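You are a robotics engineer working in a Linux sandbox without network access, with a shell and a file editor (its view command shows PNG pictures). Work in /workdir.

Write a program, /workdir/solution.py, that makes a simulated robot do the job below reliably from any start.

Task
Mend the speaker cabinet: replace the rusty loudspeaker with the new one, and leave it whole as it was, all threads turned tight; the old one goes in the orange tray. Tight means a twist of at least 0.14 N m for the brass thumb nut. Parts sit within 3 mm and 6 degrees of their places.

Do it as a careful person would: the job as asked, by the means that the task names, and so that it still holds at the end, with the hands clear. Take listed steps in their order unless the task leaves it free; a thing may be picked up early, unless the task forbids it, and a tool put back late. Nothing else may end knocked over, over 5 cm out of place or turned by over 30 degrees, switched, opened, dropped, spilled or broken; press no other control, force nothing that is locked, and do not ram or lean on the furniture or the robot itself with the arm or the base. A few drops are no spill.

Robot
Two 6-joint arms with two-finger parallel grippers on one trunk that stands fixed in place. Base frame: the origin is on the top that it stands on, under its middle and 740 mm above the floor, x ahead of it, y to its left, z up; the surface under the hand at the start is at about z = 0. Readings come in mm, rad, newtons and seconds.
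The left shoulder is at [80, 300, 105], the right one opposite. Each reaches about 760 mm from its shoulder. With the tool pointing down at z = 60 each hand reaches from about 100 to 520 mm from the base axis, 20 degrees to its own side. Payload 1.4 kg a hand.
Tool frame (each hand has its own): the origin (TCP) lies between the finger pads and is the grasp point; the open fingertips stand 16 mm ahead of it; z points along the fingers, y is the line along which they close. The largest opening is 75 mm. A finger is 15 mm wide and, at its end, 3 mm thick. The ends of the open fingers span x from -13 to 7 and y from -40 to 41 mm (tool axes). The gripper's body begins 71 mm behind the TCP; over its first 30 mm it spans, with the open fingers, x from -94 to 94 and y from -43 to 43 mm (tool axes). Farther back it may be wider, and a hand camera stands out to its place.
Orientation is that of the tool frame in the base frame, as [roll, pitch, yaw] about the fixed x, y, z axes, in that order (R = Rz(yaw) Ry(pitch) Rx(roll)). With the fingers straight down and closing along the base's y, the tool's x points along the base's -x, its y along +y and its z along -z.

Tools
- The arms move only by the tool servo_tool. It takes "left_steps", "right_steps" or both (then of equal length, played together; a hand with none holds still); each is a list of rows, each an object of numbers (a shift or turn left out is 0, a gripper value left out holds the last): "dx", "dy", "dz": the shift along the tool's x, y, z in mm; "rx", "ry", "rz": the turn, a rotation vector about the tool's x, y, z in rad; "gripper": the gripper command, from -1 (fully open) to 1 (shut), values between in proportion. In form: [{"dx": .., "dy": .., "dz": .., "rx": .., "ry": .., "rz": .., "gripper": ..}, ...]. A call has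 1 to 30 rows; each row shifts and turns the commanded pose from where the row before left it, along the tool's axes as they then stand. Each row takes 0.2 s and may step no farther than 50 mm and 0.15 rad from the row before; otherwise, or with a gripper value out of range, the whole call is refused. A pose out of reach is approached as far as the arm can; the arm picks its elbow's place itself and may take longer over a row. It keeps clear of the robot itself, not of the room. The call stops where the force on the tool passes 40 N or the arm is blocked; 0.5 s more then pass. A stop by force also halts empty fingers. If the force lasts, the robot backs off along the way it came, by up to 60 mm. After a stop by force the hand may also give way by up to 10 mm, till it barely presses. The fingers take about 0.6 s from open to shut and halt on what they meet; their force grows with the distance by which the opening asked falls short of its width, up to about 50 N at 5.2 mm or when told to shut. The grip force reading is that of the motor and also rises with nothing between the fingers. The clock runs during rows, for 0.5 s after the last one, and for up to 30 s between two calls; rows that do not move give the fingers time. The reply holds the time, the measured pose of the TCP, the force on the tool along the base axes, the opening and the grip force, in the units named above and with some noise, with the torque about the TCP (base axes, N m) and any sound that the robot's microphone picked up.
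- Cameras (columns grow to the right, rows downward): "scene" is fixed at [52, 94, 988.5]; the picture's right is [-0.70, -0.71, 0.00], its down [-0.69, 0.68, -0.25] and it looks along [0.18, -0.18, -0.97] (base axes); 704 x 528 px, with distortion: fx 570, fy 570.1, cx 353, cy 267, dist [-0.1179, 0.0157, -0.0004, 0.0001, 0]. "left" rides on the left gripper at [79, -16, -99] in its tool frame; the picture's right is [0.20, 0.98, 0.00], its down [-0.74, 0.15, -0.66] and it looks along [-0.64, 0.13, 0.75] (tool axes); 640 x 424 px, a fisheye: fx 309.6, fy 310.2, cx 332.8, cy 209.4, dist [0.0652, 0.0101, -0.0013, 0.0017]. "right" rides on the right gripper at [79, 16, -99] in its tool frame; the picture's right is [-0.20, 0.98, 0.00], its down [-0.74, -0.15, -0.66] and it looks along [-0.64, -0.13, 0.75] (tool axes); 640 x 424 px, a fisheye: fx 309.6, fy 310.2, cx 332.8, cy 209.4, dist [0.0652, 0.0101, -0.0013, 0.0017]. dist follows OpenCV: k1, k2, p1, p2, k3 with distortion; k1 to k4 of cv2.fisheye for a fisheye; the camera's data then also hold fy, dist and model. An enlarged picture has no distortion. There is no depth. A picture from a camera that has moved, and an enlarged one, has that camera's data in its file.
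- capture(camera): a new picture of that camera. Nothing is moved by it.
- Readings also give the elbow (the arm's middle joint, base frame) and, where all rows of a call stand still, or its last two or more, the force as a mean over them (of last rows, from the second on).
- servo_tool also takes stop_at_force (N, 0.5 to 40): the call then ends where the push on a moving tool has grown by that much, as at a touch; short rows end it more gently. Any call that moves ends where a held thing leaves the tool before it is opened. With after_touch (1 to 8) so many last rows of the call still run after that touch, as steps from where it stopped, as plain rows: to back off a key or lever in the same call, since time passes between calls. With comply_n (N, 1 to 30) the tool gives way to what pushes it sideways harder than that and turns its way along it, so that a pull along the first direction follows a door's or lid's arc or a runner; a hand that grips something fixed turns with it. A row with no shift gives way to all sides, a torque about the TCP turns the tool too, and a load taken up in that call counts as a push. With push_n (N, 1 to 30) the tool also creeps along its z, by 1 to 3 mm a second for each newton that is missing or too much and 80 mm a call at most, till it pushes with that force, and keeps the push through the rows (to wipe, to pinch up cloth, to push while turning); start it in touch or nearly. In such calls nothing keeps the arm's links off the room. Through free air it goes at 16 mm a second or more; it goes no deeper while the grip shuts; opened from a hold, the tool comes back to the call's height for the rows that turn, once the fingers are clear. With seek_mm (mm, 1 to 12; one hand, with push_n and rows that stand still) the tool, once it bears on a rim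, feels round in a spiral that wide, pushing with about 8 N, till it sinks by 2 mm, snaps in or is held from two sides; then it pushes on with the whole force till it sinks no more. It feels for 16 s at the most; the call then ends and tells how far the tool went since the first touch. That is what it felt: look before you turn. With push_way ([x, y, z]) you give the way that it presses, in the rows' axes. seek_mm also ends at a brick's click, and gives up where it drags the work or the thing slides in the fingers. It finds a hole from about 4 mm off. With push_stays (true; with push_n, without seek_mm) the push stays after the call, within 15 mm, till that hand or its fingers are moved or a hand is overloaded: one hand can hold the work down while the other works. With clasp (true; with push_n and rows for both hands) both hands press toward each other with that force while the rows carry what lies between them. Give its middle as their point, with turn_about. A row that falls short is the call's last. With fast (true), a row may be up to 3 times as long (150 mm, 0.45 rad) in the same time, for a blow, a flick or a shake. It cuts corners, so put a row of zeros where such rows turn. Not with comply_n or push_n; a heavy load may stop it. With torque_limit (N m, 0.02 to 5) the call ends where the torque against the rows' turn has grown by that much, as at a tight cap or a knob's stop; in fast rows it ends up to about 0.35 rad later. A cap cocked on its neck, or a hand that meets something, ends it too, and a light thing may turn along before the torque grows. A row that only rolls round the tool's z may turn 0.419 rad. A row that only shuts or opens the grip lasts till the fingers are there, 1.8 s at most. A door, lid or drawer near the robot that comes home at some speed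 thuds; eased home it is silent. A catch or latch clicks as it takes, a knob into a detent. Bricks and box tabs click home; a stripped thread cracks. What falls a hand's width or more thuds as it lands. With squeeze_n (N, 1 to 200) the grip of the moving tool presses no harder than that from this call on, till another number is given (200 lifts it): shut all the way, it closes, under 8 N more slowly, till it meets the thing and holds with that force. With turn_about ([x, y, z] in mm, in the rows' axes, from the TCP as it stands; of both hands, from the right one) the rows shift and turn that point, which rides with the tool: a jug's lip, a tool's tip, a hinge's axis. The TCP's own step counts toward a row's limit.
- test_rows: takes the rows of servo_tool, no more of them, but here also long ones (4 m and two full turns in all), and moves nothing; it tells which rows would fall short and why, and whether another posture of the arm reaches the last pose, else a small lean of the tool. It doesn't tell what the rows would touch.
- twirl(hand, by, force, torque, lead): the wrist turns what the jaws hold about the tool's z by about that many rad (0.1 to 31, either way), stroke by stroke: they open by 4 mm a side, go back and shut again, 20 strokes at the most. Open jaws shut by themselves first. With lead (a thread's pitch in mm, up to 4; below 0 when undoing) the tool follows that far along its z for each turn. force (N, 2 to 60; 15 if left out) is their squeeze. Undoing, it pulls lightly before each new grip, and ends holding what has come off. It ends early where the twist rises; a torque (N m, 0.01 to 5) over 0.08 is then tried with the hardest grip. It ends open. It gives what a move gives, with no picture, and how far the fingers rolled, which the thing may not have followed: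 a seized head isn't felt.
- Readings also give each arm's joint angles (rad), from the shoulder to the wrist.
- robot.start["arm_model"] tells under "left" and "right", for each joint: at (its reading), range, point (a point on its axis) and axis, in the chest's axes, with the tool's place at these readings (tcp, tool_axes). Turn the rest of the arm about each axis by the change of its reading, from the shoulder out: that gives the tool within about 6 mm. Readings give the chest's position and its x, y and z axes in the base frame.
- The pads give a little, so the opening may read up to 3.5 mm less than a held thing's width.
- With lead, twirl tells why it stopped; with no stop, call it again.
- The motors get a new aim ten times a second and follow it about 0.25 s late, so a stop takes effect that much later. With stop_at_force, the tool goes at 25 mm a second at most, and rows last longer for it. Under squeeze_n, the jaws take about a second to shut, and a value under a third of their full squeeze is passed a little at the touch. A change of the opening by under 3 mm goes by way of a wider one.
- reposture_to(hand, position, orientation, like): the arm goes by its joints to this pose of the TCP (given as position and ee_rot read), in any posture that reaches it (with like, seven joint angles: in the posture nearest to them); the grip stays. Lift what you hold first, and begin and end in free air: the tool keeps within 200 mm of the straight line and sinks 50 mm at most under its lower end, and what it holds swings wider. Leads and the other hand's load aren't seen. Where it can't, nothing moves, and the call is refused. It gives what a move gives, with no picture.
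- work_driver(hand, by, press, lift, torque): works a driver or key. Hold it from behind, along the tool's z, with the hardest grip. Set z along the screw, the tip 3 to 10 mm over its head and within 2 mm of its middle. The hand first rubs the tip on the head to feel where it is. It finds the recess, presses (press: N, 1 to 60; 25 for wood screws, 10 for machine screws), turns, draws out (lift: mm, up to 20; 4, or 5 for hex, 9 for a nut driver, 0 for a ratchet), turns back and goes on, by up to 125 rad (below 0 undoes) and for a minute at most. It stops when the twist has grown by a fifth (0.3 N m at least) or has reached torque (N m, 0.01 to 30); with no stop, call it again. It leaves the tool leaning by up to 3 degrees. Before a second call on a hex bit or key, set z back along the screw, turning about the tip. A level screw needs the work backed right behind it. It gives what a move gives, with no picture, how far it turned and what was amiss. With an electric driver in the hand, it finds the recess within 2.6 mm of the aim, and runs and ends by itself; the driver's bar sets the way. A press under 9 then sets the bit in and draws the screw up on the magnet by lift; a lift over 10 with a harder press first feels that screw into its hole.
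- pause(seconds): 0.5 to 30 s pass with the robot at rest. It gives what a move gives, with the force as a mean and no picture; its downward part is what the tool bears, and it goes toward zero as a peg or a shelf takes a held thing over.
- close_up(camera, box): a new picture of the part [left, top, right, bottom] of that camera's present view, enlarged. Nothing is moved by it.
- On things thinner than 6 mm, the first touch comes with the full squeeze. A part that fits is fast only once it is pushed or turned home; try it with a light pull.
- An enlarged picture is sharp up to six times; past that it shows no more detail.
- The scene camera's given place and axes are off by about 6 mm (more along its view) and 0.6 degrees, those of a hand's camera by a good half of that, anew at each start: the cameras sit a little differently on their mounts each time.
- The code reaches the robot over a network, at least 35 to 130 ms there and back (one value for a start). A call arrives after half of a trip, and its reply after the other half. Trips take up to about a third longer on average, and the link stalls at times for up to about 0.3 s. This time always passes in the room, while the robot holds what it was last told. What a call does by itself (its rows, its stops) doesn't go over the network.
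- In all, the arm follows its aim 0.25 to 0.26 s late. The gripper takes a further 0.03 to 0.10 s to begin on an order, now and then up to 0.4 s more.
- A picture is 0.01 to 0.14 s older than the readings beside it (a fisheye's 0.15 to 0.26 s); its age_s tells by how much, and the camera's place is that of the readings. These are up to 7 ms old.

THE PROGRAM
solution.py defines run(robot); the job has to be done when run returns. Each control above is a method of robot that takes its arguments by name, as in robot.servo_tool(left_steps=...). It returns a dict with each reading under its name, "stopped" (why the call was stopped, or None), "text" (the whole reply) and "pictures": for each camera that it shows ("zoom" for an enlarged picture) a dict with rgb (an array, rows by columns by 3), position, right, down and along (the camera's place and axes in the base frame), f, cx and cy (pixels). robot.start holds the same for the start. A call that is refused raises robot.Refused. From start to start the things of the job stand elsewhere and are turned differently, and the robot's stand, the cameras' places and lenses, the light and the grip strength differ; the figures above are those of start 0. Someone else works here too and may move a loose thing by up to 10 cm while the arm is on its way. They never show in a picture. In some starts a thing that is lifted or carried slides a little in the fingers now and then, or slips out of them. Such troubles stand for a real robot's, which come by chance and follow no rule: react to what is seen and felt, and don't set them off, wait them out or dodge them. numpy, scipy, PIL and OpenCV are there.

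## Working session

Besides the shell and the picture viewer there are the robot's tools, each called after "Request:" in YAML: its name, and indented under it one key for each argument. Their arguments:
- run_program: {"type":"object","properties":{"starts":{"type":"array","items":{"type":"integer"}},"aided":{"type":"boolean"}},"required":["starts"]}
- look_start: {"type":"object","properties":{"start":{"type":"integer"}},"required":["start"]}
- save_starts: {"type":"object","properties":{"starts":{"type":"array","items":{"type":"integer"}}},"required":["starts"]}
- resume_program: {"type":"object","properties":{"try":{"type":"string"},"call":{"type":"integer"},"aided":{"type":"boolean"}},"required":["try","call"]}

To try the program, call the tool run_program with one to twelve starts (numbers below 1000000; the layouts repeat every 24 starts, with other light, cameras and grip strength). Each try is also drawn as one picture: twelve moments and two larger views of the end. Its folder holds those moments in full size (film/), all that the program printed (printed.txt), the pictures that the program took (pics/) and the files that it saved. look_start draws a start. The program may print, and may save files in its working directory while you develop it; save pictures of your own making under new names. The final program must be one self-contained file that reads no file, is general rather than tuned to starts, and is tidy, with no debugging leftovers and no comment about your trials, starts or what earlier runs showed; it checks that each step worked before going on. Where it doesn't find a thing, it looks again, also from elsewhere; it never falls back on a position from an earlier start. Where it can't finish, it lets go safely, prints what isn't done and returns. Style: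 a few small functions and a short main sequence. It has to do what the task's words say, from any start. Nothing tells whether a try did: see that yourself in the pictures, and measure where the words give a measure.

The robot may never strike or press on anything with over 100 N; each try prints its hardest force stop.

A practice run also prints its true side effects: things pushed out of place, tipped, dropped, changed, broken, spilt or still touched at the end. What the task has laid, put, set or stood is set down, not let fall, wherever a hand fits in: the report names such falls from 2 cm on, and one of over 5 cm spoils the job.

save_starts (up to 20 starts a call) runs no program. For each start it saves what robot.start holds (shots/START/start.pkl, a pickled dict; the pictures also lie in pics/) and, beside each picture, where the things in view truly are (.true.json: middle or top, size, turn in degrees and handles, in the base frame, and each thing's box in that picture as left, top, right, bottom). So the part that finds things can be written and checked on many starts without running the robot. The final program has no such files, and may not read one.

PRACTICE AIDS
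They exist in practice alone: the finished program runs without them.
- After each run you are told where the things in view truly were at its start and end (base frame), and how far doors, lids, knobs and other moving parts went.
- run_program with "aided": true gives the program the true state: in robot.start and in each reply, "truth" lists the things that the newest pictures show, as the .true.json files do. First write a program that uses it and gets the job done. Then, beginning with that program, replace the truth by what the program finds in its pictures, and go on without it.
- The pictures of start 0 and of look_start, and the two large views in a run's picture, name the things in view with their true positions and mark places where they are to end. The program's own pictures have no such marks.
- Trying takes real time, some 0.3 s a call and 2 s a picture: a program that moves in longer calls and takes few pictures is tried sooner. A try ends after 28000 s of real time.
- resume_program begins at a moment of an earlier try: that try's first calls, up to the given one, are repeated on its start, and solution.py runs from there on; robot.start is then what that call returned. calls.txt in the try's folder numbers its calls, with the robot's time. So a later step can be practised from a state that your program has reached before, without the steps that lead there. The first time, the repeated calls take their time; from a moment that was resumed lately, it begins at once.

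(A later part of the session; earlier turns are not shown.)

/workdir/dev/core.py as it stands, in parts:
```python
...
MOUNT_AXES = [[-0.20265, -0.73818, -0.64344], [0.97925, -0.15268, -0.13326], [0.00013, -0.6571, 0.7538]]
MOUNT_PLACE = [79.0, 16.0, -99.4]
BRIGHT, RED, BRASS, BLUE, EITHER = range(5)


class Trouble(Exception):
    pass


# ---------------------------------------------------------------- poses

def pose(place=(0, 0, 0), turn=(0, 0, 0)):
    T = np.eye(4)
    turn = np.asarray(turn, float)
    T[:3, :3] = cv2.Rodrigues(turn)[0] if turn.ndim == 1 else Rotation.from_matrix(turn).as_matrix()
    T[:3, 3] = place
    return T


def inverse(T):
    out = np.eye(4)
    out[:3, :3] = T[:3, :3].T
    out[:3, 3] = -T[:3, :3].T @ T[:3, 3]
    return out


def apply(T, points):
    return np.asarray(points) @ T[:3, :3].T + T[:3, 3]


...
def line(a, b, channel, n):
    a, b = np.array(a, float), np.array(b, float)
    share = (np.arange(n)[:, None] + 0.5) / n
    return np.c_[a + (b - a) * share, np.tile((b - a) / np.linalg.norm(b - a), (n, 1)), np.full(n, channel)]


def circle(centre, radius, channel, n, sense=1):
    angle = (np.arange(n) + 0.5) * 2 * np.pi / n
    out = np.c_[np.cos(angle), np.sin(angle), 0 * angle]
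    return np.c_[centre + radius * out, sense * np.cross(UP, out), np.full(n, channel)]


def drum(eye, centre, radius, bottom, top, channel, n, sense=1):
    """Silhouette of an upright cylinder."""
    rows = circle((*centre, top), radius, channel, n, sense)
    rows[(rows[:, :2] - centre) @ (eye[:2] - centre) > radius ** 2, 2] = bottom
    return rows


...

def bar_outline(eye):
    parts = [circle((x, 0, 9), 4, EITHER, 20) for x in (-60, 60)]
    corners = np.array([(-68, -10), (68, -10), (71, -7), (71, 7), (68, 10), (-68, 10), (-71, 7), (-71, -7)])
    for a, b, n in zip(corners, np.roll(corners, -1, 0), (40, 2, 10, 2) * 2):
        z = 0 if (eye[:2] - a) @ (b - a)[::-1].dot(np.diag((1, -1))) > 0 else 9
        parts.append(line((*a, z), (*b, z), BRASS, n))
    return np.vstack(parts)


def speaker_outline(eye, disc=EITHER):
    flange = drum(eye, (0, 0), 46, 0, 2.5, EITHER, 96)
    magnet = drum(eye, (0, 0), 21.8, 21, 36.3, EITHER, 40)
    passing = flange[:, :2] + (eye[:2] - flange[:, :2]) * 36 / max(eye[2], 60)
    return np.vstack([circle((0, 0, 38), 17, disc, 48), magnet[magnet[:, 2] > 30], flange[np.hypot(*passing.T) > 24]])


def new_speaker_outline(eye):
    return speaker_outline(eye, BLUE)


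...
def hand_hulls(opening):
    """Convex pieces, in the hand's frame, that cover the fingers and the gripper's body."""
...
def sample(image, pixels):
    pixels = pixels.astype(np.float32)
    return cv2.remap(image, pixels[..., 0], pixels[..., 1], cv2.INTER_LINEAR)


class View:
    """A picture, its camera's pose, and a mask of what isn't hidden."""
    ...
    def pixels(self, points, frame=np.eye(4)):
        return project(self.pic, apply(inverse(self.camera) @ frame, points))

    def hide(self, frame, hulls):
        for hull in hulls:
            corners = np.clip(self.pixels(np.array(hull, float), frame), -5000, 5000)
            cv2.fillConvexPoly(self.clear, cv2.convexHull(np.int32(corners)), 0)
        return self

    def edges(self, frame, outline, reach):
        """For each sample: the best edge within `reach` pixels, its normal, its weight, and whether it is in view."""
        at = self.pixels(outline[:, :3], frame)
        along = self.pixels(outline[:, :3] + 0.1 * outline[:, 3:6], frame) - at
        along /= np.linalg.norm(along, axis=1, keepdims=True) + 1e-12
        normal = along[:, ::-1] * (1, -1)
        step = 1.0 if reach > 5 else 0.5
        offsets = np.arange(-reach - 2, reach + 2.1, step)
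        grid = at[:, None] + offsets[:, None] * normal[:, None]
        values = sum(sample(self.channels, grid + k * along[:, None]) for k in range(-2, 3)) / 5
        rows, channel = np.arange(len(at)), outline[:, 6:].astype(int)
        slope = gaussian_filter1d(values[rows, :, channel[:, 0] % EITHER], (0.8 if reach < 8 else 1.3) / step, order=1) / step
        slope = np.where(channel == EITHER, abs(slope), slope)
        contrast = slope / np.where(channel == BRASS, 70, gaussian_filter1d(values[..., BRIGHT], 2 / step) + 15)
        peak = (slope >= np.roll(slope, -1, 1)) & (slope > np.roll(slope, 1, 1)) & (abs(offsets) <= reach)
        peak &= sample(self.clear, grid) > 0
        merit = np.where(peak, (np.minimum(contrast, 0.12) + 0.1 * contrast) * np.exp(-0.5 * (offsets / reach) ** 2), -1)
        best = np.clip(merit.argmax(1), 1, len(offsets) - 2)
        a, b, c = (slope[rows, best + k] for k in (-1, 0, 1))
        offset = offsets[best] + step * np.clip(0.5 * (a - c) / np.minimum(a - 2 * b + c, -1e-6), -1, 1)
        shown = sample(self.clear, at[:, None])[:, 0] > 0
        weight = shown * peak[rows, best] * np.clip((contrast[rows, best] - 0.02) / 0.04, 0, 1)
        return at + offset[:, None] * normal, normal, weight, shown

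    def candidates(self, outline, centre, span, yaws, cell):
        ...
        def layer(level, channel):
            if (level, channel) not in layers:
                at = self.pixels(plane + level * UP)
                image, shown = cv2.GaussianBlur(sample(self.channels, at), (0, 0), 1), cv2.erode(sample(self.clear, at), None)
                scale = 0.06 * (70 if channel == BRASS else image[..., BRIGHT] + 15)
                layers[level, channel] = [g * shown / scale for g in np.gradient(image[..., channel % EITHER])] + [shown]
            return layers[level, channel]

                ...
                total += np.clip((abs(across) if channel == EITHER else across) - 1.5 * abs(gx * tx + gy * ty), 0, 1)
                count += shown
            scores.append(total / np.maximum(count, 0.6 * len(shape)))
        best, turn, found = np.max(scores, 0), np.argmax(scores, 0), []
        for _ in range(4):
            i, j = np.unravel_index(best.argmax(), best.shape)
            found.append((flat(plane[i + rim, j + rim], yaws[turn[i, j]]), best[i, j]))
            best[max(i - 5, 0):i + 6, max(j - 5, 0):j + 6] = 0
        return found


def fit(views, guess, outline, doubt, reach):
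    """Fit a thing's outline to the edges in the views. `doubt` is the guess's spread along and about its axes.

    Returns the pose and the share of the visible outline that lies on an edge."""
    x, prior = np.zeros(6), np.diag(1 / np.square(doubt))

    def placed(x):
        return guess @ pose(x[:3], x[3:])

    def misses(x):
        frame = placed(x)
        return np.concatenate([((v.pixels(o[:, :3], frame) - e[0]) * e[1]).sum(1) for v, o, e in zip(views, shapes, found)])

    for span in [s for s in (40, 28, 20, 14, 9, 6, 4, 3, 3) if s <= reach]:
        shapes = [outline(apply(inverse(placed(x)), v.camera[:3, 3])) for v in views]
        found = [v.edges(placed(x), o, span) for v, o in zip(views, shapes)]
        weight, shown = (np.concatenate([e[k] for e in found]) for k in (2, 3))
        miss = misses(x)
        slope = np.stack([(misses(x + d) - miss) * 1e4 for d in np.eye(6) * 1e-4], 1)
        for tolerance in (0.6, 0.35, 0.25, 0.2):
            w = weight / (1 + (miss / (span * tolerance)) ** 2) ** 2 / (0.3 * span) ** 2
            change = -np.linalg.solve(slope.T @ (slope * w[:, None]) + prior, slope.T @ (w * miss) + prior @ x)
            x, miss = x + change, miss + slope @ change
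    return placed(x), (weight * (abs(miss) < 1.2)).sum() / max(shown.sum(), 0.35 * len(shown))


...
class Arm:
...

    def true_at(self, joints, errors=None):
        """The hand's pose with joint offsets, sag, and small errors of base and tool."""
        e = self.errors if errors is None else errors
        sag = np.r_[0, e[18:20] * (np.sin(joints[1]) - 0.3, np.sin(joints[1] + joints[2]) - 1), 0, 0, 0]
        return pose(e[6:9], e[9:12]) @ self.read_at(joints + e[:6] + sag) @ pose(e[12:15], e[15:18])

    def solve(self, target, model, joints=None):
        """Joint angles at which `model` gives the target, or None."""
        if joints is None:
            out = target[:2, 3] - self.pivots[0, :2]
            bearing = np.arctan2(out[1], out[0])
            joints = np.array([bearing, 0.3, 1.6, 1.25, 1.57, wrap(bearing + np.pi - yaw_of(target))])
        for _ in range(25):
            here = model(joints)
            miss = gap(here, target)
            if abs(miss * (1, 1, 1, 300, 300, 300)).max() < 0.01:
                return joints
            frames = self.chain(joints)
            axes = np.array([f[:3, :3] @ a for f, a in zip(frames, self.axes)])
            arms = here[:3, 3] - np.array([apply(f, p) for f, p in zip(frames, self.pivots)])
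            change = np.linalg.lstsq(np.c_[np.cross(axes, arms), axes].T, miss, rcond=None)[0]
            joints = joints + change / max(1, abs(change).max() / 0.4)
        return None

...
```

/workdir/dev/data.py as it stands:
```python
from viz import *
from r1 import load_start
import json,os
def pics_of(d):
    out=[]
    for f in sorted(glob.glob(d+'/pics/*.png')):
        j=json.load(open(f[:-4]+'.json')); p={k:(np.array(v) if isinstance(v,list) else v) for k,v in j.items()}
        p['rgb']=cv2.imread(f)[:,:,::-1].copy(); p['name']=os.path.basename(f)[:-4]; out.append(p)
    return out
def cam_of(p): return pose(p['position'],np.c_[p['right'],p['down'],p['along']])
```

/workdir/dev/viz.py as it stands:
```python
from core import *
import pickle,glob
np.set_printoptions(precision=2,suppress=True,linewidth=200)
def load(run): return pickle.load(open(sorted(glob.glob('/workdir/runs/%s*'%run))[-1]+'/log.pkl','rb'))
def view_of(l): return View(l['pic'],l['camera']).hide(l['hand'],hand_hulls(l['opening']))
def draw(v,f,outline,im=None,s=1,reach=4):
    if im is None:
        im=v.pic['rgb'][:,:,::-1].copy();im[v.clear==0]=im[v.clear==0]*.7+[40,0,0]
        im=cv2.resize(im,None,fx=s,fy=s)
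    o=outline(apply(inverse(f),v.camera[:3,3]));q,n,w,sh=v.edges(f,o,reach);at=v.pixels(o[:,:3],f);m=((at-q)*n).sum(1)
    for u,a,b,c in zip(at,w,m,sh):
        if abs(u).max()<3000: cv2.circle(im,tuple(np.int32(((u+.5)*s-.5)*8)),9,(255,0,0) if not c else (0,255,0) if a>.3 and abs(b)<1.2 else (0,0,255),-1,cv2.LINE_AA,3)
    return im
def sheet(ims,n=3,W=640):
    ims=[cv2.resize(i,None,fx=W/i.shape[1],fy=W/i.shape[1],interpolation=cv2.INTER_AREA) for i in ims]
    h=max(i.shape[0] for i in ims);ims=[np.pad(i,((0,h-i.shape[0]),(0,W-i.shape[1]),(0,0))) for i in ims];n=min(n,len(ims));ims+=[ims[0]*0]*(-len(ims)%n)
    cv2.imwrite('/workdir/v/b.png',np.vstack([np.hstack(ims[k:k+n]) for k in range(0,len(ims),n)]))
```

Request:
run_program:
  starts: [22]
  aided: true

```text
start 22: the program ran to its end; ended at 100 s after 78 calls; force stops 0; side effects: none; picture: runs/017_start22/film.png
truly, at the start (base frame, mm): speaker cabinet middle [265.0, -356.0, 36.0], turned -103.0 degrees; new loudspeaker middle [176.0, -551.0, 19.0], turned -16.0 degrees; clamp bar middle [265.0, -356.0, 53.0], turned -103.0 degrees; brass thumb nut middle [278.0, -297.0, 64.0], turned -103.0 degrees; brass thumb nut middle [251.0, -414.0, 64.0], turned -103.0 degrees; rusty loudspeaker middle [265.0, -356.0, 30.0], turned -103.0 degrees; orange tray top [285.0, -103.0, 4.0], turned -90.0 degrees; valve radio chassis middle [300.0, 320.0, 44.0], turned -90.0 degrees; loudspeaker leaflet middle [532.0, -248.0, 133.0], turned -97.0 degrees; purple coil middle [412.0, 100.0, 36.0], turned -80.0 degrees; fuse plug middle [348.0, 100.0, 23.0], turned -90.0 degrees; green coil middle [476.0, 100.0, 36.0], turned -65.0 degrees; valve chassis leaflet middle [634.0, 320.0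, 133.0], turned -90.0 degrees; dial bulb middle [284.0, 100.0, 27.0], turned -90.0 degrees; orange tray middle [285.0, -103.0, 13.0], turned -90.0 degrees; coil block middle [350.0, 65.0, 10.0], turned -90.0 degrees
truly, at the end (base frame, mm): speaker cabinet middle [265.0, -356.0, 36.0], turned -103.0 degrees; new loudspeaker middle [176.0, -551.0, 19.0], turned -16.0 degrees; clamp bar middle [265.0, -356.0, 53.0], turned -103.0 degrees; brass thumb nut middle [278.0, -297.0, 64.0], turned -103.0 degrees; brass thumb nut middle [251.0, -414.0, 64.0], turned -103.0 degrees; rusty loudspeaker middle [265.0, -356.0, 30.0], turned -103.0 degrees; orange tray top [285.0, -103.0, 4.0], turned -90.0 degrees; valve radio chassis middle [300.0, 320.0, 44.0], turned -90.0 degrees; purple coil middle [412.0, 100.0, 36.0], turned -80.0 degrees; fuse plug middle [348.0, 100.0, 23.0], turned -90.0 degrees; green coil middle [476.0, 100.0, 36.0], turned -65.0 degrees; valve chassis leaflet middle [634.0, 320.0, 133.0], turned -90.0 degrees; dial bulb middle [284.0, 100.0, 27.0], turned -90.0 degrees; coil block middle [350.0, 65.0, 10.0], turned -90.0 degrees; brown fluted knob middle [220.0, 100.0, 30.0], turned -90.0 degrees; black fluted knob middle [412.0, 30.0, 30.0], turned -90.0 degrees
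mount [ 0.45 -1.85  2.74] [ 0.27 -0.14  0.08] 0.8797954377673921 0.9157303370786517
0.89 0.88 0.84 0.88 0.93 0.87 errors [-0.   -0.24 -0.72  4.63 -1.5  -4.17] [ 16.11  -1.66 -10.11] [-0.47 -0.15 -0.52] [ 265.42 -359.07] [0.42 0.26 0.24 0.12 0.09 0.16]
300 0 0.2 56 [ 296.18 -562.24   92.24] [1.7, -1.2, 2.1] stopped in row 7 (right hand): the force on the tool changed
300 0 0.2 0 [ 295.49 -564.12   93.18] [2.3, -1.6, 0.6] stopped in row 7 (right hand): the force on the tool changed
230 -1.57 0 56 [ 224.46 -510.04   94.59] [1.5, 0.0, 1.6] stopped in row 6 (right hand): the force on the tool changed
250 0.8 0 56 [ 250.64 -587.48   90.37] [-1.2, 1.1, -0.5] stopped in row 17 (right hand): the force on the tool change
150 0 0 56 [ 145.48 -549.57   93.64] [0.9, 0.1, 0.8] stopped in row 12 (right hand): the force on the tool change
150 0.5 0 56 [ 148.43 -576.45   90.86] [2.6, -2.8, 0.3] stopped in row 15 (right hand): the force on the tool change
150 -1.3 0.3 56 [ 147.87 -563.25   90.22] [1.1, -1.1, 1.2] stopped in row 11 (right hand): the force on the tool change
150 -1.3 0.55 56 [ 148.12 -591.05   88.09] [1.3, -1.6, 0.9] stopped in row 12 (right hand): the force on the tool change
```

```bash
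cd /workdir/dev; grep -ho '{"name": "loudspeaker leaflet[^}]*}' ../shots/{2,19,22}/pics/*scene*.true.json; cat > m3.py <<'E'
from data import *
M=pose(MOUNT_PLACE,MOUNT_AXES)
GRID=np.dstack([*np.meshgrid(np.arange(0,560,4.),np.arange(-800,240,4.),indexing='ij'),np.zeros((140,260))])
def bare(v):
    at=v.pixels(GRID); shown=sample(v.clear,at)>0
    shown&=apply(inverse(v.camera),GRID)[...,2]>0
    logs=np.log(sample(cv2.GaussianBlur(v.pic['rgb'],(0,0),1).astype(np.float32),at)+4)
    tint=logs[...,1:2]-logs[...,::2]
    ref=np.median(tint[shown&(tint[...,0]>np.percentile(tint[shown][:,0],75))],0)
    return shown&(abs(tint-ref)<(.085,.14)).all(-1), ref, shown
ims=[]
for d in sorted(glob.glob('/workdir/runs/015*')):
    P=pics_of(d); 
    if not os.path.exists(d+'/x'): pass
    R=[bare(View(p,cam_of(p)).hide(cam_of(p)@inverse(M),hand_hulls(75))) for p in [p for p in P if 'right' in p['name']][1:10]]
    n=sum(r[0]*1 for r in R); sh=sum(r[2]*1 for r in R)
    print(d[-8:],np.array([r[1] for r in R]).T.round(2).tolist())
    im=np.dstack([(sh>0)*90,np.minimum(n,3)*85,(n>0)*100]).astype(np.uint8)[::-1,::-1]; ims.append(im)
sheet(ims,3,520)
E
python3 m3.py
```

```text
{"name": "loudspeaker leaflet", "centre": [535.0, -303.0, 133.0], "size": [420.0, 193.0, 265.0], "yaw": -89.0, "tilt": 0, "foot_top_z": [0.0, 265.0], "box": [67, 155, 290, 372]}
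{"name": "loudspeaker leaflet", "centre": [534.0, -340.0, 133.0], "size": [420.0, 193.0, 265.0], "yaw": -78.0, "tilt": 0, "foot_top_z": [0.0, 265.0], "box": [258, 153, 407, 307]}
{"name": "loudspeaker leaflet", "centre": [532.0, -248.0, 133.0], "size": [420.0, 193.0, 265.0], "yaw": -97.0, "tilt": 0, "foot_top_z": [0.0, 265.0], "box": [110, 134, 356, 352]}
5_start1 [[0.1599999964237213, 0.1599999964237213, 0.1599999964237213, 0.1599999964237213, 0.1599999964237213, 0.1599999964237213, 0.1599999964237213, 0.1599999964237213, 0.1599999964237213], [0.15000000596046448, 0.12999999523162842, 0.14000000059604645, 0.15000000596046448, 0.14000000059604645, 0.14000000059604645, 0.12999999523162842, 0.15000000596046448, 0.15000000596046448]]
_start15 [[0.07000000029802322, 0.07000000029802322, 0.07999999821186066, 0.07999999821186066, 0.07999999821186066, 0.07000000029802322, 0.07999999821186066, 0.07999999821186066, 0.07999999821186066], [0.2199999988079071, 0.2199999988079071, 0.2199999988079071, 0.2199999988079071, 0.2199999988079071, 0.20999999344348907, 0.20999999344348907, 0.2199999988079071, 0.23000000417232513]]
_start16 [[0.10000000149011612, 0.10000000149011612, 0.10000000149011612, 0.10000000149011612, 0.10000000149011612, 0.10000000149011612, 0.10000000149011612, 0.10000000149011612, 0.10999999940395355], [0.20000000298023224, 0.20000000298023224, 0.20000000298023224, 0.20999999344348907, 0.1899999976158142, 0.1899999976158142, 0.1899999976158142, 0.20999999344348907, 0.20999999344348907]]
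_start18 [[0.12999999523162842, 0.12999999523162842, 0.12999999523162842, 0.12999999523162842, 0.12999999523162842, 0.11999999731779099, 0.11999999731779099, 0.12999999523162842, 0.12999999523162842], [0.2199999988079071, 0.2199999988079071, 0.2199999988079071, 0.2199999988079071, 0.2199999988079071, 0.20999999344348907, 0.20000000298023224, 0.2199999988079071, 0.2199999988079071]]
_start19 [[0.1599999964237213, 0.1599999964237213, 0.17000000178813934, 0.1599999964237213, 0.1599999964237213, 0.1599999964237213, 0.15000000596046448, 0.17000000178813934, 0.17000000178813934], [0.17000000178813934, 0.1599999964237213, 0.1599999964237213, 0.17000000178813934, 0.1599999964237213, 0.15000000596046448, 0.14000000059604645, 0.17000000178813934, 0.17000000178813934]]
5_start2 [[0.14000000059604645, 0.14000000059604645, 0.14000000059604645, 0.14000000059604645, 0.14000000059604645, 0.14000000059604645, 0.12999999523162842, 0.14000000059604645, 0.14000000059604645], [0.20000000298023224, 0.20000000298023224, 0.20000000298023224, 0.20000000298023224, 0.20000000298023224, 0.20000000298023224, 0.1899999976158142, 0.20000000298023224, 0.20000000298023224]]
5_start4 [[0.10999999940395355, 0.11999999731779099, 0.11999999731779099, 0.11999999731779099, 0.11999999731779099, 0.11999999731779099, 0.10999999940395355, 0.11999999731779099, 0.11999999731779099], [0.18000000715255737, 0.18000000715255737, 0.18000000715255737, 0.1899999976158142, 0.17000000178813934, 0.17000000178813934, 0.1599999964237213, 0.1899999976158142, 0.17000000178813934]]
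5_start5 [[0.14000000059604645, 0.12999999523162842, 0.14000000059604645, 0.12999999523162842, 0.14000000059604645, 0.14000000059604645, 0.12999999523162842, 0.14000000059604645, 0.12999999523162842], [0.12999999523162842, 0.12999999523162842, 0.12999999523162842, 0.14000000059604645, 0.14000000059604645, 0.12999999523162842, 0.11999999731779099, 0.14000000059604645, 0.14000000059604645]]
5_start7 [[0.09000000357627869, 0.09000000357627869, 0.09000000357627869, 0.09000000357627869, 0.09000000357627869, 0.09000000357627869, 0.09000000357627869, 0.09000000357627869, 0.09000000357627869], [0.18000000715255737, 0.17000000178813934, 0.18000000715255737, 0.18000000715255737, 0.18000000715255737, 0.18000000715255737, 0.17000000178813934, 0.18000000715255737, 0.18000000715255737]]
5_start8 [[0.029999999329447746, 0.029999999329447746, 0.029999999329447746, 0.029999999329447746, 0.029999999329447746, 0.029999999329447746, 0.019999999552965164, 0.029999999329447746, 0.029999999329447746], [0.2199999988079071, 0.2199999988079071, 0.2199999988079071, 0.2199999988079071, 0.2199999988079071, 0.20000000298023224, 0.20000000298023224, 0.2199999988079071, 0.2199999988079071]]
```

View /workdir/v/b.png

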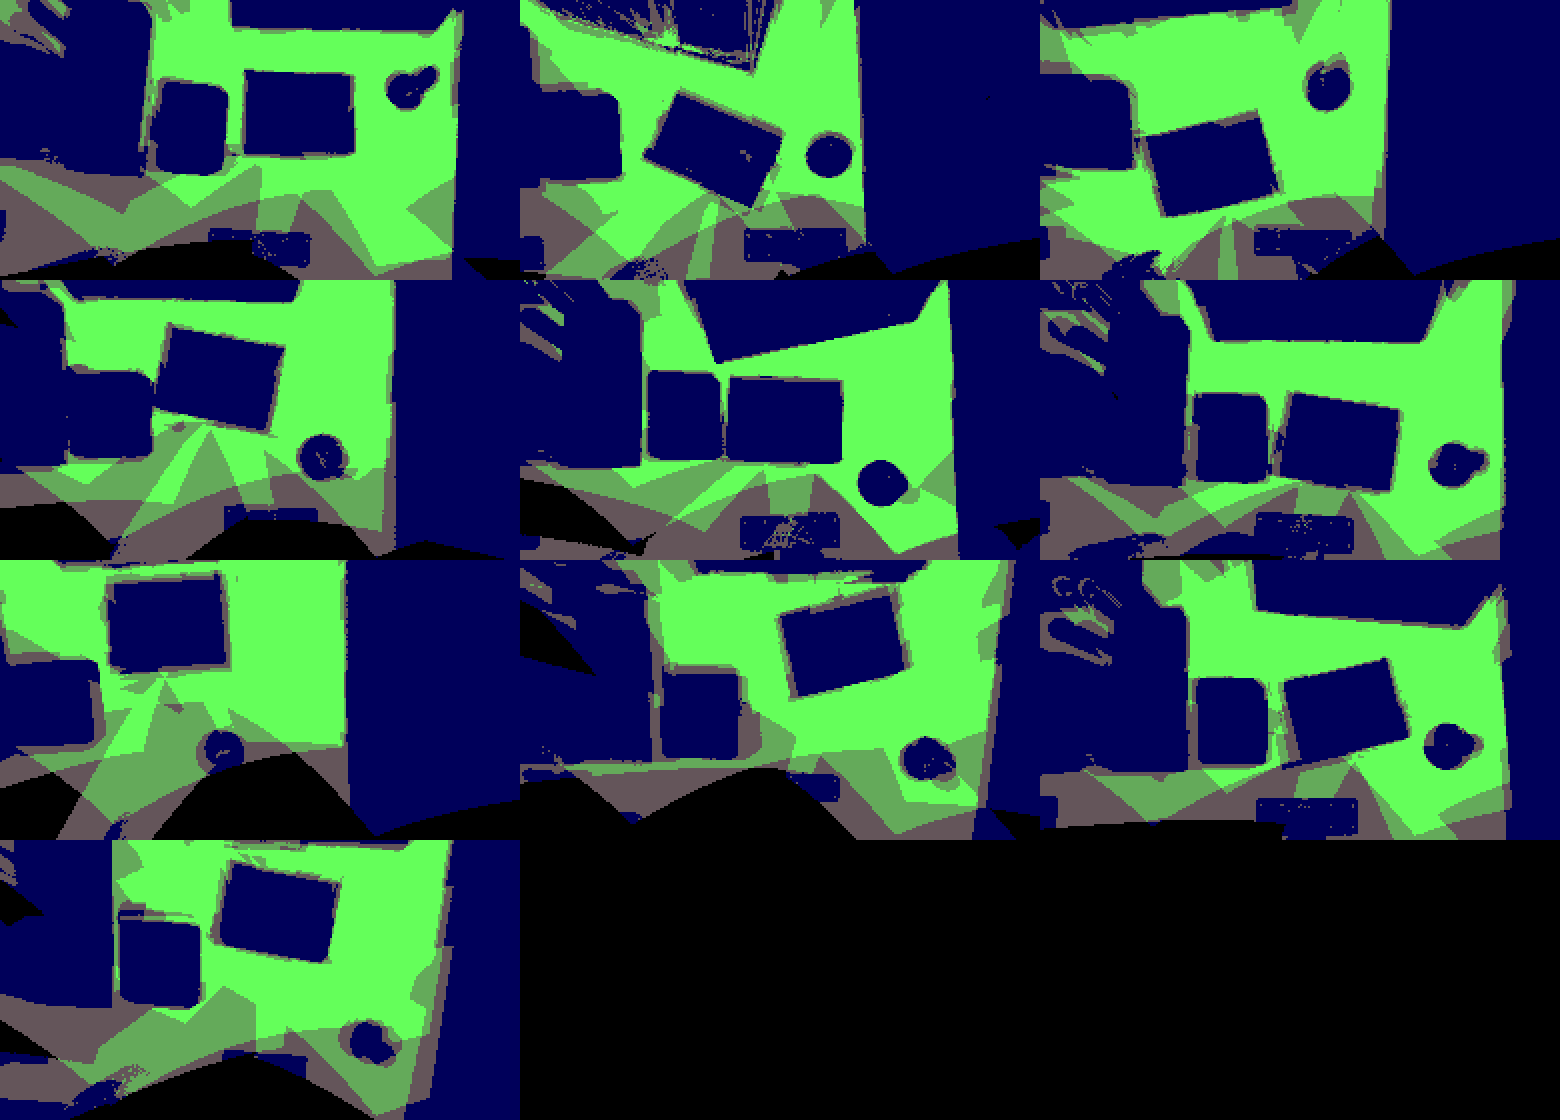

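```bash
cd /workdir/dev; python3 - <<'E'
s=open('core.py').read()
# edges: EITHER = any colour change
old=s[s.index("        slope = gaussian_filter1d(values[rows, :, channel"):s.index("        contrast = slope /")]
new='''        slopes = gaussian_filter1d(values, (0.8 if reach < 8 else 1.3) / step, axis=1, order=1) / step
        slope = np.where(channel == EITHER, np.linalg.norm(slopes * ANY_COLOUR, axis=2), slopes[rows, :, channel[:, 0] % EITHER])
'''
s=s.replace(old,new)
s=s.replace("BRIGHT, RED, BRASS, BLUE, EITHER = range(5)\n","BRIGHT, RED, BRASS, BLUE, EITHER = range(5)\nANY_COLOUR = np.float32([1, 0.6, 0, 0.6])\n")
old=s[s.index("def bar_outline"):s.index("def new_speaker_outline")]
new='''def bar_outline(eye):
    parts = [circle((x, 0, 9), 4, EITHER, 24) for x in (-60, 60)]
    corners = np.array([(-68, -10), (68, -10), (71, -7), (71, 7), (68, 10), (-68, 10), (-71, 7), (-71, -7)])
    for a, b, n in zip(corners, np.roll(corners, -1, 0), (30, 3, 12, 3) * 2):
        z = 0 if (eye[:2] - a) @ (b[1] - a[1], a[0] - b[0]) > 0 else 9
        parts.append(line((*a, z), (*b, z), EITHER, n))
    return np.vstack(parts)


def speaker_outline(eye, disc=EITHER):
    flange = np.vstack([drum(eye, (0, 0), 46, 0, 2.5, EITHER, 96), circle((0, 0, 5), 39.6, EITHER, 24)])
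    passing = flange[:, :2] + (eye[:2] - flange[:, :2]) * 36 / max(eye[2], 60)
    magnet = np.vstack([circle((0, 0, z), 21.7, EITHER, 40) for z in (33.2, 36.3)])
    facing = magnet[:, :2] @ eye[:2] > 1000
    return np.vstack([circle((0, 0, 38), 17, disc, 48), magnet[facing == (magnet[:, 2] < 35)], flange[np.hypot(*passing.T) > 24]])


'''
s=s.replace(old,new)
old=s[s.index("                layers[level, channel] = [g"):s.index("            return layers[level, channel]")]
new='''                slopes = np.array(np.gradient(image, axis=(0, 1))) * (shown / scale)[..., None]
                strongest = np.argmax(np.hypot(*slopes) * (ANY_COLOUR if channel == EITHER else np.eye(4)[channel]), -1)
                layers[level, channel] = [*np.take_along_axis(slopes, strongest[None, ..., None], -1)[..., 0], shown]
'''
s=s.replace(old,new)
s=s.replace('''def fit(views''','''    def bare_table(self):
        """Which cells of TABLE show the table's own colour."""
        at = self.pixels(TABLE)
        shown = (sample(self.clear, at) > 0) & (apply(inverse(self.camera), TABLE)[..., 2] > 0)
        logs = np.log(sample(cv2.GaussianBlur(self.pic["rgb"], (0, 0), 1), at) + np.float32(4))
        tint = logs[..., 1:2] - logs[..., ::2]
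        green = np.median(tint[shown & (tint[..., 0] >= np.percentile(tint[shown][:, 0], 80))], 0)
        return cv2.morphologyEx(np.uint8(shown & (abs(tint - green) < (0.075, 0.12)).all(-1)), cv2.MORPH_OPEN, np.ones((3, 3))) > 0


def fit(views''',1).replace("        return found\n\n\n    def bare","        return found\n\n    def bare")
s=s.replace("ANY_COLOUR = np.float32([1, 0.6, 0, 0.6])\n","ANY_COLOUR = np.float32([1, 0.6, 0, 0.6])\nCELL = 4.0\nTABLE = np.moveaxis(np.mgrid[0:560:CELL, -800:240:CELL, 0:1], 0, -1)[:, :, 0]\n")
s=s.replace('''class Trouble(Exception):
    pass
''','''class Trouble(Exception):
    """The job can't go on."""


class Upset(Trouble):
    """Something slipped, moved or didn't fit: the step has to be begun again."""
''')
s=s.replace('''    def true_at(self''','''    def bearing(self, place):
        return np.arctan2(*(place[:2] - self.pivots[0, :2])[::-1])

    def true_at(self''',1)
s=s.replace('''            out = target[:2, 3] - self.pivots[0, :2]
            bearing = np.arctan2(out[1], out[0])
''','''            bearing = self.bearing(target[:, 3])
''')
open('core.py','w').write(s)
E
sed -i 's/ax.*//;t;' /dev/null; python3 s2.py | cut -c1-150
```

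```text
down nut_outline 1.00/0.81 [ 0.56 -0.89  1.93] -0 | 0.35/0.30 [110.95 -72.69  -0.09] -0 | 0.34/0.09 [-5.48  0.75 -0.3 ] 0 | 0.33/0.40 [138.98 -77.37  
downz nut_outline 1.00/0.80 [1.7  0.07 0.68] 0 | 0.32/0.11 [52.14 10.56 -0.22] -0 | 0.31/0.07 [-5.67  1.88 -0.36] 0 | 0.26/0.07 [51.43 18.26 -0.01] -0
up nut_outline 1.00/0.93 [ 2.05 -0.8   0.72] -0 | 0.38/0.34 [52.3   2.21 -0.08] -0 | 0.35/0.32 [140.64 -76.68   0.1 ] -0 | 0.33/0.25 [105.89 -71.52   
up2 nut_outline 1.00/0.78 [ 2.13 -0.82  0.7 ] -0 | 0.36/0.47 [151.47 -53.36   0.23] -0 | 0.34/0.47 [49.44 50.96 -0.03] -0 | 0.33/0.27 [101.48 -70.72  
up nut_outline 1.00/0.95 [ 0.08 -0.12  1.11] -0 | 0.91/0.98 [-3.8  61.6   0.48] -0 | 0.36/0.27 [137.66  39.14   0.  ] -0 | 0.36/0.29 [ 56.07 -82.39  -
up2 nut_outline 1.00/0.77 [ 1.53 -0.51  0.27] -0 | 0.91/0.94 [-2.73 60.78  0.57] -0 | 0.35/0.36 [151.13  31.52   0.36] 0 | 0.35/0.38 [ 57.25 -84.6   -
cab nut_outline 1.00/0.99 [ 0.24 -0.86 -0.81] 0 | 1.00/1.00 [-3.65 61.47 -2.1 ] 0 | 0.39/0.37 [142.93  46.07  -0.34] 0 | 0.39/0.38 [88.67 44.29  0.05]
down bar_outline 0.85/0.85 [ 1.85 -0.53 -0.89] 91 | 0.71/0.40 [-54.05  10.85  -0.22] 95 | 0.69/0.48 [-64.63  20.97   0.81] 95 | 0.66/0.45 [-59.4 -63.5
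up bar_outline 0.85/0.81 [0.79 0.01 0.59] 90 | 0.78/0.31 [-54.34  15.57  -0.04] 92 | 0.70/0.31 [-43.07  17.29   0.06] 82 | 0.66/0.56 [  0.88 -19.82   
up2 bar_outline 0.83/0.76 [ 0.59 -2.49  1.61] 90 | 0.76/0.39 [-42.55  15.96  -0.06] 83 | 0.65/0.23 [-22.56 -42.74   0.1 ] 90 | 0.64/0.24 [-42.29   2.0
rusty bar_outline 0.89/0.83 [-0.71  0.68  0.23] 90 | 0.73/0.48 [ 6.45  1.32 -0.42] 97 | 0.72/0.47 [-14.36   2.11   0.05] 77 | 0.68/0.47 [-17.58  37.78
empty bar_outline 0.92/0.83 [ 0.26 -0.27  0.02] 90 | 0.73/0.42 [-14.71   2.26  -0.9 ] 74 | 0.73/0.44 [-35.92  36.5   -0.83] 92 | 0.68/0.42 [11.7   0.7
new bar_outline 0.79/0.81 [ 0.57 -0.21  0.08] 91 | 0.77/0.73 [-35.63  69.89   0.68] 94 | 0.72/0.40 [-86.25 -47.58   0.28] 18 | 0.71/0.71 [-34.55  51.9
empty new_speaker_outline 0.85/0.73 [ 4.16 60.78  0.31] 0 | 0.24/0.17 [ 6.69 74.67 -0.62] -0 | 0.23/0.18 [-24.04  89.41  -0.16] 0 | 0.23/0.21 [ 4.9  4
new new_speaker_outline 0.84/0.86 [ 5.65 60.55  0.83] 0 | 0.30/0.12 [-38.45  55.19  -0.05] 0 | 0.29/0.11 [-59.76  -3.39  -0.31] 0 | 0.28/0.14 [ 1.91 7
newz new_speaker_outline 0.85/0.75 [ 5.58 60.95  1.75] -0 | 0.33/0.13 [-38.71  55.7    0.46] 0 | 0.28/0.05 [47.2  -7.91  0.51] 0 | 0.27/0.15 [-18.57  
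new new_speaker_outline 0.81/0.82 [ 4.37 23.41  0.92] -0 | 0.42/0.16 [51.06 -3.06 -0.08] 0 | 0.41/0.16 [ 27.1  -11.51   1.19] -0 | 0.36/0.12 [53.96 21
new new_speaker_outline 0.81/0.53 [ 4.71 -2.87  0.5 ] 0 | 0.39/0.21 [ 53.95 -19.88   0.13] -0 | 0.32/0.10 [-36.1   17.38  -0.15] -0 | 0.32/0.11 [-44.3
down speaker_outline 0.82/0.29 [-0.8   5.6  -0.12] 0 | 0.60/0.17 [-24.82 -39.34  -0.93] -0 | 0.55/0.29 [55.67 34.22 -2.61] 0 | 0.51/0.29 [25.46 56.15 
up speaker_outline 0.80/0.74 [1.  0.3 2.7] 0 | 0.56/0.16 [-14.16 -37.39  -0.28] -0 | 0.53/0.13 [-30.33  61.01  -0.62] 0 | 0.52/0.22 [-32.24 -22.21  -1
empty speaker_outline 0.89/0.86 [0.66 0.63 0.02] 0 | 0.57/0.26 [-29.21 -15.32   0.32] 0 | 0.52/0.29 [-28.34 -45.4    1.18] -0 | 0.45/0.22 [ -2.91 -14.
rusty speaker_outline 0.87/0.85 [-0.68  0.84  0.31] -0 | 0.51/0.16 [-41.11  58.83   0.18] -0 | 0.50/0.19 [-35.16 -55.17   0.14] -0 | 0.49/0.31 [ 37.78
cab speaker_outline 0.85/0.85 [ 0.14  0.04 -0.61] -0 | 0.56/0.17 [-46.53  51.03   1.05] 0 | 0.54/0.22 [ 34.22 -67.5   -0.92] 0 | 0.53/0.24 [-13.25   0
cab speaker_outline 0.84/0.75 [ 1.07 -0.04 -0.34] 0 | 0.55/0.18 [-46.83  50.89  -0.92] -0 | 0.52/0.19 [-14.59  -1.92  -0.53] -0 | 0.51/0.22 [27.7  65.
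tray tray_outline 0.75/0.65 [ 2.43 -0.24 -1.11] 90 | 0.46/0.22 [-14.98  13.58   0.49] 6 | 0.44/0.37 [18.19 15.96 -0.8 ] -180 | 0.43/0.20 [-33.02 -14.2
above tray_outline 0.98/1.00 [ 0.32 -0.19  2.75] 90 | 0.57/0.51 [24.25  0.03  2.33] 90 | 0.56/0.27 [-25.77  15.96  -0.2 ] -180 | 0.52/0.63 [-15.74 -12
up tray_outline 0.99/1.00 [ 0.4  -0.69  3.36] 90 | 0.59/0.58 [-29.21  -0.48   3.03] 90 | 0.52/0.54 [23.51 -0.51  2.97] 90 | 0.49/0.48 [  0.63 -27.38  
empty tray_outline 1.00/0.97 [-1.63 -1.92  1.66] 90 | 0.65/0.60 [16.48 26.93 -0.07] 180 | 0.64/0.61 [-17.45  27.1    0.28] -0 | 0.61/0.61 [ -39.54 -16sed: couldn't edit /dev/null: not a regular file
```

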